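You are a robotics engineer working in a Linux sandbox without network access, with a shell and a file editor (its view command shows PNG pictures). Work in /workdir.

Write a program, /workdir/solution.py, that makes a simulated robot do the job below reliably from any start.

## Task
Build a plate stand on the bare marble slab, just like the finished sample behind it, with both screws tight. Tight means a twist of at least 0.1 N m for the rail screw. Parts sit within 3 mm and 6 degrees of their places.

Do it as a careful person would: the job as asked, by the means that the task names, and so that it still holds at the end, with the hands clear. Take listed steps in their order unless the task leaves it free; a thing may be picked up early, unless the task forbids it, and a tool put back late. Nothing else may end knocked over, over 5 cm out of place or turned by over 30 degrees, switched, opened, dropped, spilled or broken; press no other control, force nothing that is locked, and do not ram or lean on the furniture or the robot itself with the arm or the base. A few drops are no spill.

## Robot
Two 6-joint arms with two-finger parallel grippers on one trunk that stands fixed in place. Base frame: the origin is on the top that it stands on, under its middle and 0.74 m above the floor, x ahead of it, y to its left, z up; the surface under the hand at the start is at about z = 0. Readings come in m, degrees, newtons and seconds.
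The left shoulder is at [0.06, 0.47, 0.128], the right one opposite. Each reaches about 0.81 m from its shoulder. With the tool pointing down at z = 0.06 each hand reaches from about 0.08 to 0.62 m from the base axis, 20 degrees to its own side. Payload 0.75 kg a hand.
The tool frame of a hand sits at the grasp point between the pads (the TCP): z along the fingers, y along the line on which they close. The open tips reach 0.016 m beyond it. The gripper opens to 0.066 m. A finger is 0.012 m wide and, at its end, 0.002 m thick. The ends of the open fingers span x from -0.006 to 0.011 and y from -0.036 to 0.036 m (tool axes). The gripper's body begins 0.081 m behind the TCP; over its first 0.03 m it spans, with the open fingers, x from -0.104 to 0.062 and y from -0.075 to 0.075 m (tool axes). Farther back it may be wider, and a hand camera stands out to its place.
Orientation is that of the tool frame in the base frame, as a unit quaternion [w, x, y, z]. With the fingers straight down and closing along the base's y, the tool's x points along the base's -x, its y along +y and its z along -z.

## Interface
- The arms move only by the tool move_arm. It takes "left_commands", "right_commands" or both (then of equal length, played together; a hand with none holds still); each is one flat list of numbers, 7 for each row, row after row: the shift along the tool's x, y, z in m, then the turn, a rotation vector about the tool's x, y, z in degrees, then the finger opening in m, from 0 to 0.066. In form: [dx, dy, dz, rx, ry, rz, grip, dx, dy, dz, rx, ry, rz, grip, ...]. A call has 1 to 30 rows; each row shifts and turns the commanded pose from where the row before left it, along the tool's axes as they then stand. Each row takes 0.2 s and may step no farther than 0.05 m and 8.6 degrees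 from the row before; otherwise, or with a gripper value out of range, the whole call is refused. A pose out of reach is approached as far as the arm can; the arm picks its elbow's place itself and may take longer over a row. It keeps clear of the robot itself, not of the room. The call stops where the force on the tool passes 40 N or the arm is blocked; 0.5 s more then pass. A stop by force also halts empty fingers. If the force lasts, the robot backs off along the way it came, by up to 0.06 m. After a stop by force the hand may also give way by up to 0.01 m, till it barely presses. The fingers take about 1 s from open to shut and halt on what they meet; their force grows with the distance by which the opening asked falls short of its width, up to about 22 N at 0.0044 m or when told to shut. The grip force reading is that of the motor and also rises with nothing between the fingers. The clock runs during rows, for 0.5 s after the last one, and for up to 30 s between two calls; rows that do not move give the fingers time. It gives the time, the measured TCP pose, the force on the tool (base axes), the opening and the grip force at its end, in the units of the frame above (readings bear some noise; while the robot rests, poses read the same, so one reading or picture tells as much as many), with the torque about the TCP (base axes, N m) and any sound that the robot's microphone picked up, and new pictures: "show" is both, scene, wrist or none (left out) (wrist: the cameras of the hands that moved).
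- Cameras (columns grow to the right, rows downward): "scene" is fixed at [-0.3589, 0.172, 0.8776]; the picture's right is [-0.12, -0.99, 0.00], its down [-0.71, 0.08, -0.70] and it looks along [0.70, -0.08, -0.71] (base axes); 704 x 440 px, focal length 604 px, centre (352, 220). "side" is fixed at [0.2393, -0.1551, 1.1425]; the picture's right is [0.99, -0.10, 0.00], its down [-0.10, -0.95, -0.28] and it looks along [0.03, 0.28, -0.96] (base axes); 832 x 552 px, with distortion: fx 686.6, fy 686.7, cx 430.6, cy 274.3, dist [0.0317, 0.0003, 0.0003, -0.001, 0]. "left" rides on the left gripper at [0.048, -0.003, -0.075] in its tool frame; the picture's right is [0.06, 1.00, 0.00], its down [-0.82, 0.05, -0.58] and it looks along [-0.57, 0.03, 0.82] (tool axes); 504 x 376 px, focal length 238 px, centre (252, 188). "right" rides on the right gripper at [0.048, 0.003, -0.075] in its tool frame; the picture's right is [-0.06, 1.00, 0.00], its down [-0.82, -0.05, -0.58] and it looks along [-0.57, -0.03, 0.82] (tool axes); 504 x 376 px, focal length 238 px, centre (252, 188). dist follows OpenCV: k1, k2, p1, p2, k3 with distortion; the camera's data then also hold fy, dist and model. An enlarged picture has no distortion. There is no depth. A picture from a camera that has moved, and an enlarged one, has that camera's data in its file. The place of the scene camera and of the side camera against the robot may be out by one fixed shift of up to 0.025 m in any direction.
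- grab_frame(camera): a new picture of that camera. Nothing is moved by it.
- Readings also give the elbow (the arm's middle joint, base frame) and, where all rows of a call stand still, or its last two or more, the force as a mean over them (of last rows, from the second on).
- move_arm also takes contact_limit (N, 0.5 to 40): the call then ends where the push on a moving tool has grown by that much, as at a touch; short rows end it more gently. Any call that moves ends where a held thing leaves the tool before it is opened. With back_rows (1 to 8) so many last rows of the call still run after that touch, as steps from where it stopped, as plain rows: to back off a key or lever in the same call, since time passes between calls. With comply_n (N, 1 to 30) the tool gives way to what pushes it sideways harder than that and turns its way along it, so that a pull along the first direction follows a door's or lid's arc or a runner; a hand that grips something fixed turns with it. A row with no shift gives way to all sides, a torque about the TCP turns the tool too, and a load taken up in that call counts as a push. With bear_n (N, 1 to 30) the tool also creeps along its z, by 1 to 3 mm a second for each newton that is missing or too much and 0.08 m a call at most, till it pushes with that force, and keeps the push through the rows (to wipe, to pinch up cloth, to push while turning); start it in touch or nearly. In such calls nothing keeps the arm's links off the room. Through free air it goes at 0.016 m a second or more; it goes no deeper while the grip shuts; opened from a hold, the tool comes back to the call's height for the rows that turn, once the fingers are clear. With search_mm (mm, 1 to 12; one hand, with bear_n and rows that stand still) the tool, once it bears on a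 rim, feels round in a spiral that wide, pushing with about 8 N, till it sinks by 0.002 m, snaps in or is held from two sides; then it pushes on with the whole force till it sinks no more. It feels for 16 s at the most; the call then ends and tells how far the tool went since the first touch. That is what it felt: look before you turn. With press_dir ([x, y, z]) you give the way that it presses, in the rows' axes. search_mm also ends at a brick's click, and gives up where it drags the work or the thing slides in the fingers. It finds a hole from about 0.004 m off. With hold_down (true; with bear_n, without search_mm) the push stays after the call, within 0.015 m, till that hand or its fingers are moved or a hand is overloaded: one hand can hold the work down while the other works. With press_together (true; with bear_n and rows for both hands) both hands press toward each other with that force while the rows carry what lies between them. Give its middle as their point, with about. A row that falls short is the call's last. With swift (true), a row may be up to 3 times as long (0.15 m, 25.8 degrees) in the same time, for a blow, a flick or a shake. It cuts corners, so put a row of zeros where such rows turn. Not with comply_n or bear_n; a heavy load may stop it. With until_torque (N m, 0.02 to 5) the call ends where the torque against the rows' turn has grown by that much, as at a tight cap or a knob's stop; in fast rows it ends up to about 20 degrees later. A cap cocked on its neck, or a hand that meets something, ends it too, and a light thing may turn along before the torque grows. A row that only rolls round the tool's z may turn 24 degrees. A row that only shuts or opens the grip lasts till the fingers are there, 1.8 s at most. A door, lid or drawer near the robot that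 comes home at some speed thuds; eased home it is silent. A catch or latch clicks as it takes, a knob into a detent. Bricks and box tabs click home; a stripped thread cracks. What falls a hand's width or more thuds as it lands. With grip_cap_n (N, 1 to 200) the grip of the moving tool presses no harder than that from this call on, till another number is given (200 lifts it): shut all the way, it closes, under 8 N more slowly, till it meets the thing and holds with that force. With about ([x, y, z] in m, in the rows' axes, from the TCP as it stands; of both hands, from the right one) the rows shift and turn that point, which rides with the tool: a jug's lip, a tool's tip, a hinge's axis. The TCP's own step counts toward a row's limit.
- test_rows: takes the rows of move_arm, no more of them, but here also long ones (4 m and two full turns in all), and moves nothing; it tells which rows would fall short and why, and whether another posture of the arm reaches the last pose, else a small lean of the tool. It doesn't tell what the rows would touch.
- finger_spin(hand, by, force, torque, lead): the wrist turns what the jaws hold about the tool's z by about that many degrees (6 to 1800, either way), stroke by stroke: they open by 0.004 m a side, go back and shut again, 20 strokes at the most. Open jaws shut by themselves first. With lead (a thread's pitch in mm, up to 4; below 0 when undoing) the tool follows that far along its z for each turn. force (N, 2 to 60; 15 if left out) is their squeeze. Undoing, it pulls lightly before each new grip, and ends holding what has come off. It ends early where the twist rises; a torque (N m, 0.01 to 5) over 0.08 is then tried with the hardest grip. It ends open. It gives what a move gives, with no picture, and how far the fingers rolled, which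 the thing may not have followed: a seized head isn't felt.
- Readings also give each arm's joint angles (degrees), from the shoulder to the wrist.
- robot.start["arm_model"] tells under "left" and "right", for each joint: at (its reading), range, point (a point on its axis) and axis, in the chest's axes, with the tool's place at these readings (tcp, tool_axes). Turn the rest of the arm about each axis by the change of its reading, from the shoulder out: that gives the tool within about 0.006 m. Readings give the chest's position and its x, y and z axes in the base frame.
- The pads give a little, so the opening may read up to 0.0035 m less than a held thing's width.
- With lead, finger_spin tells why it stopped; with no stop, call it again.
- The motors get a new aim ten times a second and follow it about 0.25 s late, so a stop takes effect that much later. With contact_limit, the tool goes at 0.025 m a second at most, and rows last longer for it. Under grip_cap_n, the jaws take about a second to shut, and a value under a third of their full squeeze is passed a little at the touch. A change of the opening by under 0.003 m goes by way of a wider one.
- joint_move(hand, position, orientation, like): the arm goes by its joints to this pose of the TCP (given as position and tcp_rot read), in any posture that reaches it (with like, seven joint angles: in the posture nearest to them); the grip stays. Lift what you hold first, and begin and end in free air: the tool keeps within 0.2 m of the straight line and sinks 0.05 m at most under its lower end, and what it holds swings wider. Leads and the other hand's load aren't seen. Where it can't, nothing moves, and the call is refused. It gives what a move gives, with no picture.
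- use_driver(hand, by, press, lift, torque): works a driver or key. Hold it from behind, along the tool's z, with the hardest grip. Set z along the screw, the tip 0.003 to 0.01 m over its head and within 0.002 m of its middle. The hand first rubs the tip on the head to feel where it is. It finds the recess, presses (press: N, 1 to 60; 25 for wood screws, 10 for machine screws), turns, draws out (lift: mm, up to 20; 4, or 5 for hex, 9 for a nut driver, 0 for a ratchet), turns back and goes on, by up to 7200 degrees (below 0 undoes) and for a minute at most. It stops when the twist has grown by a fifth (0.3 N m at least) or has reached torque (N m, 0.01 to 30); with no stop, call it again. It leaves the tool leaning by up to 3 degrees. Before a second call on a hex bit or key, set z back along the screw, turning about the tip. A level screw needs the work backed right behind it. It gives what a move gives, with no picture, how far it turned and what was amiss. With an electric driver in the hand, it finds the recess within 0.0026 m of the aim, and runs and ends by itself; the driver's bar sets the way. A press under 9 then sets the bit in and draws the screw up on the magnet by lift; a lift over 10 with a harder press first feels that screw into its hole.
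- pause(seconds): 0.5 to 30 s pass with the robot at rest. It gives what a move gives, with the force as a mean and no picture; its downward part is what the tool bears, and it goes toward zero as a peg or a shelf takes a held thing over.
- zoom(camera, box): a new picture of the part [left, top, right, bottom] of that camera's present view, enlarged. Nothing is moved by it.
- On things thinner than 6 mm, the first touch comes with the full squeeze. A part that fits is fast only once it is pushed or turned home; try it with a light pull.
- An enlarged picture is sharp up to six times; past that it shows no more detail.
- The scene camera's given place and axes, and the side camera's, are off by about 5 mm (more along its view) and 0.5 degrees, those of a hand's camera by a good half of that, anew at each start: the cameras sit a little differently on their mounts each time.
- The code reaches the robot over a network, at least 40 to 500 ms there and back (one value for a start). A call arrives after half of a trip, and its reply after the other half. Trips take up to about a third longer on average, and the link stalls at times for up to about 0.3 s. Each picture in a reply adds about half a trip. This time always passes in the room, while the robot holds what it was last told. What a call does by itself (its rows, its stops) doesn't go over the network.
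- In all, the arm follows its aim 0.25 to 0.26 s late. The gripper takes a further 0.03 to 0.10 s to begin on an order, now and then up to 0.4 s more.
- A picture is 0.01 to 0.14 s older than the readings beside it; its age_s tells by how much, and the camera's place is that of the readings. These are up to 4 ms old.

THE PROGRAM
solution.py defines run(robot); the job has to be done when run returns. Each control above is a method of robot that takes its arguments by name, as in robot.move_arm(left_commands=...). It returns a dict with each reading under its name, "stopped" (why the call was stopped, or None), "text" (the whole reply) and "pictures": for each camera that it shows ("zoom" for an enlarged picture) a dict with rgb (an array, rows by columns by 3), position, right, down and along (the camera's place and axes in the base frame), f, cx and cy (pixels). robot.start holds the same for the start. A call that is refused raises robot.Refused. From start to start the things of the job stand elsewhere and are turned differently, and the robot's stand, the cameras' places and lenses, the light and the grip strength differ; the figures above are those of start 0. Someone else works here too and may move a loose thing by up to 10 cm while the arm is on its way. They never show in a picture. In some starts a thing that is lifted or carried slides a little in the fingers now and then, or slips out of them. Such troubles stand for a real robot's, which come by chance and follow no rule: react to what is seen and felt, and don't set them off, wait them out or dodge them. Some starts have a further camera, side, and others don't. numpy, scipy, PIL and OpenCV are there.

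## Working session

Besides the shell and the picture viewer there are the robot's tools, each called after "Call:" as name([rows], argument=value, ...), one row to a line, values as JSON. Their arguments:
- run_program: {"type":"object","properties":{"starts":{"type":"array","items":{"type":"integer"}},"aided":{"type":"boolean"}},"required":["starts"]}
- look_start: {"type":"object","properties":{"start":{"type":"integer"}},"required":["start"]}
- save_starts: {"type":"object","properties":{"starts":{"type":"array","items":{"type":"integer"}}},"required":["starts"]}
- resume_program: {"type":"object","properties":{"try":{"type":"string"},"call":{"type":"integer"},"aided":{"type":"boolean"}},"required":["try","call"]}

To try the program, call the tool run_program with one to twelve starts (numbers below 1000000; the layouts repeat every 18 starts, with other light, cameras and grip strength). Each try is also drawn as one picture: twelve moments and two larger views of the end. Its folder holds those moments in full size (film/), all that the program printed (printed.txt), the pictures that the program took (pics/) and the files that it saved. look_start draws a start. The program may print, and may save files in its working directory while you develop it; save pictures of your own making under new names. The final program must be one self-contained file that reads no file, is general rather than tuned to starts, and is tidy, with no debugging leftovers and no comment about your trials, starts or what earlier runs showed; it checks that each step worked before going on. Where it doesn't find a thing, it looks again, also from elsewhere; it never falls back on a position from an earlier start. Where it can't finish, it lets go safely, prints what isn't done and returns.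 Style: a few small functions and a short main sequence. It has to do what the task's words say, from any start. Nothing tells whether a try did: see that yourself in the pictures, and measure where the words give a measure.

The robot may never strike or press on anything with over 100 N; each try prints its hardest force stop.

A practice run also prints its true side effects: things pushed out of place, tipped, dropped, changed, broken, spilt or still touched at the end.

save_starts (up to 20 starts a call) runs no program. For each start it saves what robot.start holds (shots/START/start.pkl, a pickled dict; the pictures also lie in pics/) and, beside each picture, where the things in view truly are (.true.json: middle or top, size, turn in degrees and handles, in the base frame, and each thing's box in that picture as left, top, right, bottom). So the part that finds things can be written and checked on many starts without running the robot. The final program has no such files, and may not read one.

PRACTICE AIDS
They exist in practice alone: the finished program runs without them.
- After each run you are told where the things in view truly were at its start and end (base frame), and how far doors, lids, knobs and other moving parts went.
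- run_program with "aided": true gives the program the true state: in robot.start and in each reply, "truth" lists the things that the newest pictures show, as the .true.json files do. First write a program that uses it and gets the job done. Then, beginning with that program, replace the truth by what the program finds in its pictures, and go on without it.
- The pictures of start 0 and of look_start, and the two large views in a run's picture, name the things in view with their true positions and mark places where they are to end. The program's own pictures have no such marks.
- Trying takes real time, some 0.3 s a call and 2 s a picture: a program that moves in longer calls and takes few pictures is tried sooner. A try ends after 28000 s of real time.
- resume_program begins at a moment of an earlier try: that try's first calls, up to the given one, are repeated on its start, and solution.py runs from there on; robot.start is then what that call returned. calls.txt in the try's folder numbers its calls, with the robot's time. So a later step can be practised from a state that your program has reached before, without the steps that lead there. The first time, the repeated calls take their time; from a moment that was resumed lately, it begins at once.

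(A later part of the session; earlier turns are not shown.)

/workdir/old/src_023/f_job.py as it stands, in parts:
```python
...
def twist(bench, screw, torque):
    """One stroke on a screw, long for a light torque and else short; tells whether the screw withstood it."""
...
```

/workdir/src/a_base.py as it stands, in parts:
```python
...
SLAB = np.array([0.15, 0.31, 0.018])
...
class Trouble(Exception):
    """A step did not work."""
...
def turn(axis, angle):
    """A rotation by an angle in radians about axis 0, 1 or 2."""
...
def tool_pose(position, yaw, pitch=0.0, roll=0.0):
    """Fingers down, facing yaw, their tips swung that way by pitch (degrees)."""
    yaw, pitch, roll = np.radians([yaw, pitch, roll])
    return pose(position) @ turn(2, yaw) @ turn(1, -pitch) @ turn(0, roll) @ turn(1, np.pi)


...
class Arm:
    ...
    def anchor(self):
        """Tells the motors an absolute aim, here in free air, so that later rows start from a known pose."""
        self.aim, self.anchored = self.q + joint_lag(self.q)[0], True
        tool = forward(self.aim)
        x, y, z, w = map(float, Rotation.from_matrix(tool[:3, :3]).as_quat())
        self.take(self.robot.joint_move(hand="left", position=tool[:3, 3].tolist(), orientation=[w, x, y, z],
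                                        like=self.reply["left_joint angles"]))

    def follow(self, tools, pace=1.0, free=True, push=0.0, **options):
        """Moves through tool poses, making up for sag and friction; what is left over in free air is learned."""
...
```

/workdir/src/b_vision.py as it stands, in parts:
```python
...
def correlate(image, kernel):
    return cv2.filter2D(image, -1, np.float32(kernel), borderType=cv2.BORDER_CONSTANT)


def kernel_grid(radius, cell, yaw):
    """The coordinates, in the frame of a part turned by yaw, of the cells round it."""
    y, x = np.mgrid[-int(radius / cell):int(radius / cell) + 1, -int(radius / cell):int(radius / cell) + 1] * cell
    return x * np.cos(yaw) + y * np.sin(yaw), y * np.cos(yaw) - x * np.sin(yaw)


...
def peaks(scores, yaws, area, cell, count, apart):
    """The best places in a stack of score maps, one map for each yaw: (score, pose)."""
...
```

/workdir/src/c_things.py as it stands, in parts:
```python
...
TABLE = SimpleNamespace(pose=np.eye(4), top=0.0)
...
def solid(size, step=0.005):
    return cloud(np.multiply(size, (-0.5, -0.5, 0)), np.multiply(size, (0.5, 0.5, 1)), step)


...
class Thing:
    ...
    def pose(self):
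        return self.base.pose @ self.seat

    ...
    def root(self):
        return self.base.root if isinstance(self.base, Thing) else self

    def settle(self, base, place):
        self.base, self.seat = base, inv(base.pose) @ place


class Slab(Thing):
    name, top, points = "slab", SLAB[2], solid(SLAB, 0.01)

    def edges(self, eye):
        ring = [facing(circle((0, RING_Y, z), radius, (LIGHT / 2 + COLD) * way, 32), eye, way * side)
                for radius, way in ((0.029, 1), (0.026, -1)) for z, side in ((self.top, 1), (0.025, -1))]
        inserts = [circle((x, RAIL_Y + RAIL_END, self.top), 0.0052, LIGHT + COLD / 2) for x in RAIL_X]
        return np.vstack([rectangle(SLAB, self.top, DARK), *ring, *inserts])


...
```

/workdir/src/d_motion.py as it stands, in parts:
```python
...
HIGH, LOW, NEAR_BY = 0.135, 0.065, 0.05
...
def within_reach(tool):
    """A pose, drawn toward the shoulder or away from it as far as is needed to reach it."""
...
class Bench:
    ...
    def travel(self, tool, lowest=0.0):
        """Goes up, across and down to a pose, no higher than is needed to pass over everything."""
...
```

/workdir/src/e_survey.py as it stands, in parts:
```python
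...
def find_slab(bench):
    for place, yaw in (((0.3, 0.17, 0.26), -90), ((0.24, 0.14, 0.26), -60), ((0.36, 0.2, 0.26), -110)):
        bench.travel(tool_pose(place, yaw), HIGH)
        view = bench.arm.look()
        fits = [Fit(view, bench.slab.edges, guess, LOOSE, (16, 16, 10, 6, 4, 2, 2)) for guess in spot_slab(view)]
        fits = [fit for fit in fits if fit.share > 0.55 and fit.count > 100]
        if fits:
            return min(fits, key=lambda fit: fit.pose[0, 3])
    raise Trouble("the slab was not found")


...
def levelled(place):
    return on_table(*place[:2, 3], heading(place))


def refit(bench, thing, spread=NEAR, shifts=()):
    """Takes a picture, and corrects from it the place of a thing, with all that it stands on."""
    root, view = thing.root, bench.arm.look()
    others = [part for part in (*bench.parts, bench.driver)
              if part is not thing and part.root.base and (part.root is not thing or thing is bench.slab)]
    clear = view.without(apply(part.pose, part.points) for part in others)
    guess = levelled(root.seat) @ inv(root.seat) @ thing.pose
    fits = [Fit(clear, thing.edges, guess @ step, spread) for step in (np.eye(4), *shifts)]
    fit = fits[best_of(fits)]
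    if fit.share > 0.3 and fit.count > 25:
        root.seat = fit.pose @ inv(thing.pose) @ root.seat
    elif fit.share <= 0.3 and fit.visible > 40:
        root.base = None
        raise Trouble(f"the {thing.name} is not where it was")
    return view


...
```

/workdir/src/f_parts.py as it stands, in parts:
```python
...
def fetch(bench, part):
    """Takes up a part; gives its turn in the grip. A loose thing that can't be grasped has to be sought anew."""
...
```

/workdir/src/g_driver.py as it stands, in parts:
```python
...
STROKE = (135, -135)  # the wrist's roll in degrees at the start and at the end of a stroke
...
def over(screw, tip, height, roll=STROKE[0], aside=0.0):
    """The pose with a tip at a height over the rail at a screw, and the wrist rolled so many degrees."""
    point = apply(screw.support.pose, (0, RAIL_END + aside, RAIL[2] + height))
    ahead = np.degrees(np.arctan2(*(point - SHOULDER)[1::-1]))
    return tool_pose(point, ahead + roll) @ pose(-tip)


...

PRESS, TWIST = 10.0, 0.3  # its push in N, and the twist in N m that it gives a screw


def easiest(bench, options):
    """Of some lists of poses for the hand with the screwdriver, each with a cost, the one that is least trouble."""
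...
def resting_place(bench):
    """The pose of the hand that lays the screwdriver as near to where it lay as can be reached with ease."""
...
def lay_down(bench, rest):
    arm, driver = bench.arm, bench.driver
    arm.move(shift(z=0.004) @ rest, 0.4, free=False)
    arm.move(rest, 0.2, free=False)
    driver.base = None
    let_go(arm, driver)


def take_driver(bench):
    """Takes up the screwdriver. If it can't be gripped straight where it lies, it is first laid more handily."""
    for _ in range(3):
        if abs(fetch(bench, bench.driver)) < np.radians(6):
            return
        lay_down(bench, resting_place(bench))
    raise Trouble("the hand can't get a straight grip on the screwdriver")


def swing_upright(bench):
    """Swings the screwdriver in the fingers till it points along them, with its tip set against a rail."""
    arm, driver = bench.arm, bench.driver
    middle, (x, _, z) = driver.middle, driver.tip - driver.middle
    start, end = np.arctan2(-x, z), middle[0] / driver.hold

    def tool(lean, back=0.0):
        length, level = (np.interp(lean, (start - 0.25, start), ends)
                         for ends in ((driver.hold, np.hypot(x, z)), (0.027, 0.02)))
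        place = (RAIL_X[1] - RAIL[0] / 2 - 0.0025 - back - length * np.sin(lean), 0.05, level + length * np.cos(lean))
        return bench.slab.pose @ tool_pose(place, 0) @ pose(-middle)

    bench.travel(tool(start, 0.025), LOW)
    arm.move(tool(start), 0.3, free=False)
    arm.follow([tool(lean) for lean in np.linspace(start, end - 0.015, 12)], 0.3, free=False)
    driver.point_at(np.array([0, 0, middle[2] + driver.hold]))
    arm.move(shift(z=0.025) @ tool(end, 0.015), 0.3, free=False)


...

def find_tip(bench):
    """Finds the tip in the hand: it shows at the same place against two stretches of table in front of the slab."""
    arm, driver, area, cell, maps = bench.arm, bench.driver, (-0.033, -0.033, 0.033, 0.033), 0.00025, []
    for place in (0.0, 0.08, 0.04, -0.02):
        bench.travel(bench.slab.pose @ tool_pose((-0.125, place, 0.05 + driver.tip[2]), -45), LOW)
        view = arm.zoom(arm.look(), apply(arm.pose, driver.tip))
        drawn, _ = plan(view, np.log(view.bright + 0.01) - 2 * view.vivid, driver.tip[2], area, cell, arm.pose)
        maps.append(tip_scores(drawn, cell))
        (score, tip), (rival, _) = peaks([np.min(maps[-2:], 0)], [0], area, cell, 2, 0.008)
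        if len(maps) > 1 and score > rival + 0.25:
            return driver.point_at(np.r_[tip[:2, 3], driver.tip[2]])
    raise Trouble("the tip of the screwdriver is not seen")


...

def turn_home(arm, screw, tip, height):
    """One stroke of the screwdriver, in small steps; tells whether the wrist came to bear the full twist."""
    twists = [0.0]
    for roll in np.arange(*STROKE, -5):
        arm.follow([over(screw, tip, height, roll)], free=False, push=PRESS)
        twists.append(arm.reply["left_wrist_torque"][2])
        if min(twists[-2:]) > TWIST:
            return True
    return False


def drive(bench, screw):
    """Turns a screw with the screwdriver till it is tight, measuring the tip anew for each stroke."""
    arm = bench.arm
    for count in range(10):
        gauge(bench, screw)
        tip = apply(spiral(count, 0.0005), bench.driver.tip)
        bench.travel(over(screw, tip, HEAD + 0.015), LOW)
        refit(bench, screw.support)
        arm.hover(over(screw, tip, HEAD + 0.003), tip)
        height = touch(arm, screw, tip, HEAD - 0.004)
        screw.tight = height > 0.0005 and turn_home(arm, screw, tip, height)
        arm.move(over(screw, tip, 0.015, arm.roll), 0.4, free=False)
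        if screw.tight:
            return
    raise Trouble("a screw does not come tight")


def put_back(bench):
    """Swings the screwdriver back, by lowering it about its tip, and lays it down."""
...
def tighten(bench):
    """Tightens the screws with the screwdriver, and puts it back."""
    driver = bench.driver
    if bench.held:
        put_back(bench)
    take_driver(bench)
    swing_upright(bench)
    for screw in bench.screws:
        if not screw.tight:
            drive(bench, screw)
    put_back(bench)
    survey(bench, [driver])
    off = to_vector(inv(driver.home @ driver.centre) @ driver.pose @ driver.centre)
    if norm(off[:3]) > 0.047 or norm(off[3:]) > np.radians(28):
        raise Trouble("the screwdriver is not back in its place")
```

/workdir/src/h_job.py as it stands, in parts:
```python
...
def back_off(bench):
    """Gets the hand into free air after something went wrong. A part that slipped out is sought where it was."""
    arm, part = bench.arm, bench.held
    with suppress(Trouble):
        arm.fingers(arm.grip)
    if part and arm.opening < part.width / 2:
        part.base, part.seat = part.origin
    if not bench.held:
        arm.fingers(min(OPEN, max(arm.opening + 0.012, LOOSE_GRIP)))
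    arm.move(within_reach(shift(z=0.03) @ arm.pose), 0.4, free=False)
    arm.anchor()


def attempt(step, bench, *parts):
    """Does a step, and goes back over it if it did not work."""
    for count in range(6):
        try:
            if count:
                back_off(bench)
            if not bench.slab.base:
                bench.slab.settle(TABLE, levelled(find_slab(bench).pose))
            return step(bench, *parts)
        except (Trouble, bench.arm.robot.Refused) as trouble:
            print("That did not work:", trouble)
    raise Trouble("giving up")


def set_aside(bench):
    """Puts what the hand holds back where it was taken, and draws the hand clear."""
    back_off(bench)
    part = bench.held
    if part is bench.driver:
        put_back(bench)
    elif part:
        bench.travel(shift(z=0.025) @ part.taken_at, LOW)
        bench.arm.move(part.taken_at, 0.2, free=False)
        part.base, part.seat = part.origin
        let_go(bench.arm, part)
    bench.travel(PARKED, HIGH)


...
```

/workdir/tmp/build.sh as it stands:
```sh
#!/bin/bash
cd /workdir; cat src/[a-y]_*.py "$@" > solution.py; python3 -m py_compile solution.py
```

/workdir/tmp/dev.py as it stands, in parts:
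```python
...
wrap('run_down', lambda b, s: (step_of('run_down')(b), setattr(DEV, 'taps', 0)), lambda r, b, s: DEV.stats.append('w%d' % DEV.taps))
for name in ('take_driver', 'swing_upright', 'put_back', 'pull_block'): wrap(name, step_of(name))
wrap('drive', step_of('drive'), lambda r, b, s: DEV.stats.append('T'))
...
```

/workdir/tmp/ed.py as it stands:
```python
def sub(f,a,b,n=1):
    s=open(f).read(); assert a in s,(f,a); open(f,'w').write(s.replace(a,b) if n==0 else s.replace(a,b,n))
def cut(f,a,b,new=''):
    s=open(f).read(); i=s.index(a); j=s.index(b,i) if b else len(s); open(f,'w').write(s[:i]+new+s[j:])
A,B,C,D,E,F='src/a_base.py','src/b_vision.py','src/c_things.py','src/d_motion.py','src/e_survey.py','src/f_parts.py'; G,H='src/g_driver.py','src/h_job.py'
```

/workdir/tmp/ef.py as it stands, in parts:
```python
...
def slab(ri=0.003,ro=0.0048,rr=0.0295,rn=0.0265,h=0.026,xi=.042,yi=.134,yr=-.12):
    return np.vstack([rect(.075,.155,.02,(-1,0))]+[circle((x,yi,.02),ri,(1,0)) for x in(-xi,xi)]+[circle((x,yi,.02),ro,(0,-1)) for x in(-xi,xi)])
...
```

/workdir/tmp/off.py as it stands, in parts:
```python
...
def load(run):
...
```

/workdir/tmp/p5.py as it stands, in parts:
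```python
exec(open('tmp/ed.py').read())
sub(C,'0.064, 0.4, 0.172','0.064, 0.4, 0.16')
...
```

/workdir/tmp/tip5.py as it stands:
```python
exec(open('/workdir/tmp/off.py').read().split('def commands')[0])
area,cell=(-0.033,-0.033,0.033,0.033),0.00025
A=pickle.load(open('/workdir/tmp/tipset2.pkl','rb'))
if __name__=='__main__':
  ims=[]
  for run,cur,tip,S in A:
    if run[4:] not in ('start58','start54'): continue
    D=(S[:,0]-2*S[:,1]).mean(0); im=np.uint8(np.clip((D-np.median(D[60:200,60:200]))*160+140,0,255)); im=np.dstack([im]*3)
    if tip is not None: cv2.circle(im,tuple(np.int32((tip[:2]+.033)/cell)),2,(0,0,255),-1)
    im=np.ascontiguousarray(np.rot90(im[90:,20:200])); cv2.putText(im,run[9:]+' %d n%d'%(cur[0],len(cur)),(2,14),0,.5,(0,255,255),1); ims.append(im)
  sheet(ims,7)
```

View /workdir/tmp/a.png

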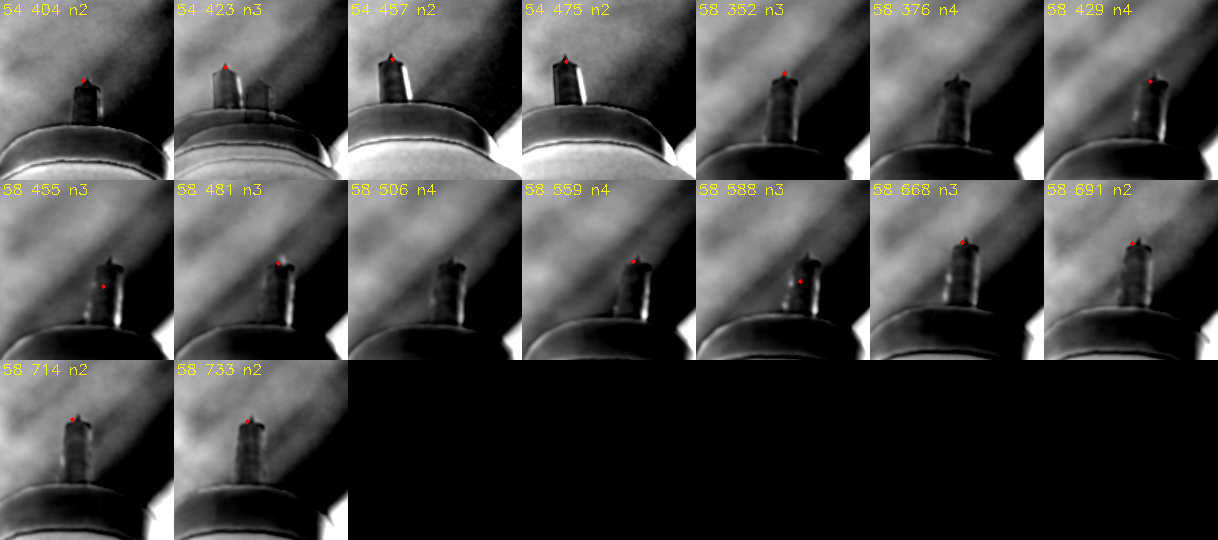

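```bash
cd /workdir; python3 - <<'E'
import json,glob,numpy as np
for s in range(100,118):
    T={}
    for f in glob.glob(f'shots/{s}/pics/*.true.json')+glob.glob(f'shots/{s}/*.true.json'):
        d=json.load(open(f)); d=d if isinstance(d,list) else d.get('things',d)
        for t in d: T[(t['name'],tuple(np.round(t['centre'],3)))]=t
    L=s%18; sx,sy={9:(.25,.05),13:(.25,0)}.get(L,(.35,0))
    if s==100: print({k[0] for k in T})
    P=np.array([t['centre'][:2] for t in T.values() if 'peg' in t['name'] or 'screw' in t['name'] and 'driver' not in t['name']])-(sx,sy)
    P=P[P[:,0]<0.2]
    print(L,[ '%.0f'%(1000*np.linalg.norm(P-(x,y),axis=1).min()) for x,y in ((-.125,.08),(-.15,.08),(-.15,.04),(-.15,0),(-.16,.06))], P[np.argmin(np.linalg.norm(P-(-.15,.08),axis=1))].round(3))
E
```

```text
{'long peg', 'beech rail', 'short peg', 'rail screw', 'cutlery beaker', 'filter bowl'}
10 ['144', '153', '190', '227', '176'] [-0.079  0.216]
11 ['150', '149', '189', '229', '170'] [-0.143  0.229]
12 ['137', '150', '184', '220', '172'] [-0.064  0.203]
13 ['27', '17', '56', '95', '35'] [-0.158  0.095]
14 ['152', '157', '196', '235', '180'] [-0.102  0.23 ]
15 ['187', '199', '234', '271', '221'] [-0.049  0.251]
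16 ['131', '143', '178', '214', '165'] [-0.071  0.199]
17 ['200', '211', '247', '284', '234'] [-0.046  0.264]
0 ['146', '151', '190', '229', '173'] [-0.107  0.225]
1 ['193', '198', '237', '276', '220'] [-0.096  0.271]
2 ['201', '210', '247', '285', '233'] [-0.06  0.27]
3 ['149', '147', '187', '227', '167'] [-0.151  0.227]
4 ['196', '205', '242', '280', '228'] [-0.063  0.266]
5 ['129', '130', '170', '210', '149'] [-0.169  0.209]
6 ['182', '199', '229', '263', '220'] [-0.013  0.224]
7 ['167', '173', '211', '250', '196'] [-0.091  0.243]
8 ['140', '139', '179', '219', '160'] [-0.141  0.219]
9 ['47', '52', '90', '129', '68'] [-0.173  0.127]
```

```bash
cd /workdir; cat > tmp/tip6.py <<'E'
exec(open('/workdir/tmp/tip5.py').read().split("if __name__")[0])
def steps_of(drawn):
    x, y = kernel_grid(0.01, cell, 0)
    x += 0.0025
    beyond = np.hypot(np.maximum(x, 0), y) - 0.0027
    inside, outside, steps = beyond < -0.0004, abs(beyond - 0.00125) < 0.00075, []
    for side in ((x < 0) & (y < 0), (x < 0) & (y > 0), x > 0.7 * abs(y)):
        light, dark = outside & side, inside & side
        steps.append(correlate(drawn, light / light.sum() - dark / dark.sum()))
    # ahead: the bar's width beyond the end against the bar
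    a=(x>0.003)&(x<0.008)&(abs(y)<0.0022); b=(x<0.0015)&(x>-0.0035)&(abs(y)<0.0022)
    steps.append(correlate(drawn,a/a.sum()-b/b.sum()))
    return np.array(steps)
V={'now':lambda s:s[:3].min(0)+s[:3].mean(0),'four':lambda s:s.min(0)+s.mean(0),'m4':lambda s:2*s.mean(0),'e':lambda s:np.minimum(s[:2].mean(0),s[3])+s.mean(0),'e2':lambda s:np.minimum(s[:2].mean(0),s[2:].mean(0))+s.mean(0)}
for run,cur,tip,S in A:
    st=[steps_of(np.float32(s[0]-2*s[1])) for s in S]
    out=[]; low=False
    for k,f in V.items():
        maps=[np.pad(f(s)[45:-45,45:-45],45) for s in st]
        (s,p),(r,_)=peaks([np.min(maps[-2:],0)],[0],area,cell,2,.008)
        out.append('%.2f/%.2f %5.1f %5.1f'%(s,r,*p[:2,3]*1000)); low|=s<.7
    if low: print(run[9:],cur[0],' | '.join(out))
E
python3 tmp/tip6.py
```

```text
37 388 0.46/0.16  -3.8  12.5 | 0.56/0.19  -4.0  12.5 | 0.73/0.29  -3.8  12.2 | 0.65/0.25  -2.8  12.5 | 0.63/0.25  -3.5  12.5
37 442 0.62/0.14  -1.5  13.0 | 0.66/0.20  -1.3  13.0 | 0.76/0.35  -2.0  12.7 | 0.68/0.26  -1.5  12.7 | 0.68/0.26  -1.5  12.7
37 466 0.62/0.15  -0.8  12.5 | 0.70/0.19  -1.3  12.0 | 0.77/0.35  -1.8  12.2 | 0.72/0.27  -1.3  12.2 | 0.72/0.27  -1.3  12.2
37 513 0.64/0.16  -0.5  10.8 | 0.70/0.20  -0.8  10.8 | 0.83/0.30  -1.3  11.0 | 0.76/0.25  -1.3  10.8 | 0.76/0.25  -1.3  10.8
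37 532 0.64/0.15  -2.3  11.2 | 0.67/0.21  -2.3  11.2 | 0.78/0.33  -2.3  11.0 | 0.71/0.26  -2.0  11.0 | 0.71/0.26  -2.0  11.0
52 626 0.67/0.32  -3.0   0.8 | 0.71/0.41  -3.0   0.8 | 0.85/0.58  -3.5   0.8 | 0.74/0.48  -2.3   0.8 | 0.73/0.48  -2.8   0.5
52 701 0.47/0.17  -3.0   0.0 | 0.56/0.23  -3.2   0.0 | 0.89/0.36  -4.5   0.0 | 0.62/0.25  -3.0  -0.3 | 0.62/0.25  -3.0  -0.3
54 404 0.55/0.18  -3.2  10.3 | 0.61/0.21  -3.0  10.3 | 0.70/0.31  -3.2  10.5 | 0.70/0.27  -2.3  10.5 | 0.70/0.27  -2.5  10.5
55 354 0.63/0.22  -3.8  14.8 | 0.63/0.38  -3.5  15.0 | 0.80/0.76 -17.5   2.8 | 0.76/0.47  -3.5  14.8 | 0.75/0.47  -3.2  14.8
55 372 0.64/0.29  -3.0  14.5 | 0.65/0.37  -2.8  14.5 | 0.81/0.74  -2.8  14.2 | 0.79/0.44  -3.0  14.2 | 0.79/0.44  -3.0  14.2
55 434 0.72/0.42 -15.5  21.2 | 0.52/0.49  -3.5   6.5 | 0.83/0.80 -20.0  21.5 | 0.67/0.65 -21.2  21.5 | 0.74/0.65 -21.0  21.5
58 352 0.65/0.28  -1.5  11.5 | 0.80/0.32  -1.8  11.7 | 0.93/0.56  -2.3  11.2 | 0.86/0.51  -1.3  11.2 | 0.85/0.51  -1.8  11.2
58 376 0.37/0.33   0.8  11.2 | 0.46/0.36  -2.3  11.2 | 0.66/0.65  -8.2  17.5 | 0.66/0.52  -9.8  17.5 | 0.65/0.52  -9.5  17.2
58 429 0.51/0.23  -3.2  16.0 | 0.58/0.29  -2.5  16.0 | 0.68/0.45  -2.8  16.0 | 0.61/0.33  -2.8  16.0 | 0.61/0.33  -2.8  16.0
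58 455 0.65/0.32  -9.8  15.2 | 0.57/0.42  -4.8  16.0 | 0.81/0.50  -9.5  15.2 | 0.69/0.44  -4.5  15.8 | 0.69/0.43  -4.2  15.8
58 481 0.55/0.29  -3.8  15.5 | 0.60/0.30  -3.5  15.5 | 0.75/0.56  -3.5  15.2 | 0.67/0.50  -3.8  15.0 | 0.67/0.49  -3.8  15.0
58 506 0.52/0.45  -4.0  14.8 | 0.56/0.39  -3.8  14.8 | 0.72/0.72  -3.8  14.5 | 0.72/0.64  -8.2  21.5 | 0.65/0.64  -8.2  21.5
58 559 0.51/0.21  -3.5  17.2 | 0.53/0.26  -3.5  17.2 | 0.68/0.44  -4.0  17.0 | 0.65/0.33  -3.5  17.0 | 0.63/0.33  -3.8  17.0
58 588 0.61/0.32  -8.2  15.8 | 0.61/0.39  -3.0  16.2 | 0.68/0.58  -3.0  16.0 | 0.69/0.49  -3.8  15.8 | 0.66/0.49  -3.5  16.0
58 691 0.57/0.32   1.0  11.7 | 0.64/0.36   1.0  11.7 | 0.77/0.53   1.0  11.7 | 0.64/0.46   1.3  11.7 | 0.64/0.46   1.3  11.7
58 714 0.66/0.31   2.0   7.8 | 0.72/0.35   2.0   7.8 | 0.97/0.40   2.3   8.2 | 0.86/0.40   2.3   8.0 | 0.86/0.40   2.3   8.0
58 733 0.68/0.26   1.5   7.8 | 0.73/0.26   1.8   7.8 | 1.04/0.58   1.5   8.0 | 0.92/0.34   1.8   7.8 | 0.92/0.34   1.8   7.8
63 336 0.62/0.24  -1.0  11.0 | 0.66/0.29  -1.3  11.0 | 0.79/0.38  -1.8  11.5 | 0.74/0.31  -0.5  11.5 | 0.74/0.31  -0.8  11.5
63 355 0.58/0.15  -1.5  11.2 | 0.64/0.23  -1.5  11.2 | 0.74/0.38  -1.5  11.2 | 0.68/0.26  -1.5  11.2 | 0.68/0.26  -1.5  11.2
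63 411 0.48/0.16  -1.5  11.7 | 0.54/0.24  -1.3  11.7 | 0.66/0.38  -1.8  11.5 | 0.61/0.24   0.3  11.7 | 0.61/0.24   0.3  11.7
```

```bash
cd /workdir; cp -r src old/src_1115; python3 - <<'E'
exec(open('tmp/ed.py').read())
cut(G,'def take_driver','def swing_upright','''def take_driver(bench):
    """Takes up the screwdriver. If it can't be gripped straight where it lies, it is first laid more handily."""
    driver = bench.driver
    for _ in range(3):
        spin = fetch(bench, driver)
        if abs(spin) < np.radians(6):
            return
        askew = inv(driver.grip) @ turn(2, np.clip(spin, -SLACK, SLACK)) @ driver.grip
        lay_down(bench, resting_place(bench) @ askew)
    raise Trouble("the hand can't get a straight grip on the screwdriver")


''')
sub(G,'''PRESS, TWIST = 10.0, 0.3  # its push in N, and the twist in N m that it gives a screw
''','''PRESS, TWIST = 10.0, 0.3  # its push in N, and the twist in N m that it gives a screw
SLACK = np.radians(8.5)  # how far askew the pads let it lie
TIP_VIEWS = ((-0.15, 0), (-0.15, 0.04), (-0.125, -0.02), (-0.125, 0.02), (-0.13, 0.08))
''')
cut(G,'    inside, outside, steps =','def find_tip','''    inside, outside, bar = beyond < -0.0004, abs(beyond - 0.00125) < 0.00075, abs(y) < 0.0022
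    pairs = [(outside & side, inside & side) for side in ((x < 0) & (y < 0), (x < 0) & (y > 0), x > 0.7 * abs(y))]
    pairs.append((bar & (abs(x - 0.0055) < 0.0025), bar & (abs(x + 0.001) < 0.0025)))
    steps = [correlate(drawn, light / light.sum() - dark / dark.sum()) for light, dark in pairs]
    return np.pad((np.min(steps, 0) + np.mean(steps, 0))[45:-45, 45:-45], 45)


''')
sub(G,'''    for place in (0.0, 0.08, 0.04, -0.02):
        bench.travel(bench.slab.pose @ tool_pose((-0.125, place, 0.05 + driver.tip[2]), -45), LOW)
''','''    for place in TIP_VIEWS:
        bench.travel(within_reach(bench.slab.pose @ tool_pose((*place, 0.05 + driver.tip[2]), -45)), LOW)
''')
cut(G,'def turn_home','def drive','''def turn_home(arm, screw, tip, height):
    """One stroke of the screwdriver, and back till its tip is slack; tells whether the wrist bore the full twist."""
    roll, twists = STROKE[0], [0.0]

    def turn_to(angle):
        arm.follow([over(screw, tip, height, angle)], free=False, push=PRESS)
        twists.append(arm.reply["left_wrist_torque"][2])

    while roll > STROKE[1] and min(twists[-2:]) < TWIST:
        turn_to(roll)
        roll -= 5
    tight = min(twists[-2:]) >= TWIST
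    for angle in range(roll + 10, min(roll + 70, STROKE[0]), 5):
        if twists[-1] > 0.06:
            turn_to(angle)
    return tight


''')
sub(G,'''    if bench.held:
        put_back(bench)
    take_driver''','''    take_driver''')
sub(H,'''    arm.anchor()


def attempt''','''    arm.anchor()
    if bench.held is bench.driver:
        put_back(bench)


def attempt''')
sub(H,'''    if part is bench.driver:
        put_back(bench)
    elif part:
''','''    if part:
''')
sub(H,'''            if not bench.slab.base:
                bench.slab.settle(TABLE, levelled(find_slab(bench).pose))
''','''            if bench.slab.lost:
                bench.slab.seat, bench.slab.lost = levelled(find_slab(bench).pose), False
''')
sub(E,'''        root.base = None
        raise''','''        root.lose()
        raise''')
sub(E,'''if fit.share > 0.55 and fit.count > 100]''','''if fit.share > 0.55 and fit.count > 100 and fit.pose[0, 3] < 0.52]''')
sub(C,'''        self.base, self.seat = base, inv(base.pose) @ place
''','''        self.base, self.seat = base, inv(base.pose) @ place

    def lose(self):
        self.base = None
''')
sub(C,'''    name, top, points = "slab", SLAB[2], solid(SLAB, 0.01)
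''','''    name, top, points, lost = "slab", SLAB[2], solid(SLAB, 0.01), False

    def lose(self):
        """It keeps its last place till it is found again, so that the hand still steers round it."""
        self.lost = True
''')
E
grep -n "base = None" src/*.py; sed -n '/^def back_off/,/^def build/p' src/h_job.py; tmp/build.sh tmp/dev.py; awk 'length>120' src/*.py
```

```text
src/c_things.py:45:        self.base = None
src/f_parts.py:92:            part.root.base = None
src/g_driver.py:102:    driver.base = None
def back_off(bench):
    """Gets the hand into free air after something went wrong. A part that slipped out is sought where it was."""
    arm, part = bench.arm, bench.held
    with suppress(Trouble):
        arm.fingers(arm.grip)
    if part and arm.opening < part.width / 2:
        part.base, part.seat = part.origin
    if not bench.held:
        arm.fingers(min(OPEN, max(arm.opening + 0.012, LOOSE_GRIP)))
    arm.move(within_reach(shift(z=0.03) @ arm.pose), 0.4, free=False)
    arm.anchor()
    if bench.held is bench.driver:
        put_back(bench)


def attempt(step, bench, *parts):
    """Does a step, and goes back over it if it did not work."""
    for count in range(6):
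        try:
            if count:
                back_off(bench)
            if bench.slab.lost:
                bench.slab.seat, bench.slab.lost = levelled(find_slab(bench).pose), False
            return step(bench, *parts)
        except (Trouble, bench.arm.robot.Refused) as trouble:
            print("That did not work:", trouble)
    raise Trouble("giving up")


def set_aside(bench):
    """Puts what the hand holds back where it was taken, and draws the hand clear."""
    back_off(bench)
    part = bench.held
    if part:
        bench.travel(shift(z=0.025) @ part.taken_at, LOW)
        bench.arm.move(part.taken_at, 0.2, free=False)
        part.base, part.seat = part.origin
        let_go(bench.arm, part)
    bench.travel(PARKED, HIGH)


def build(bench):
```

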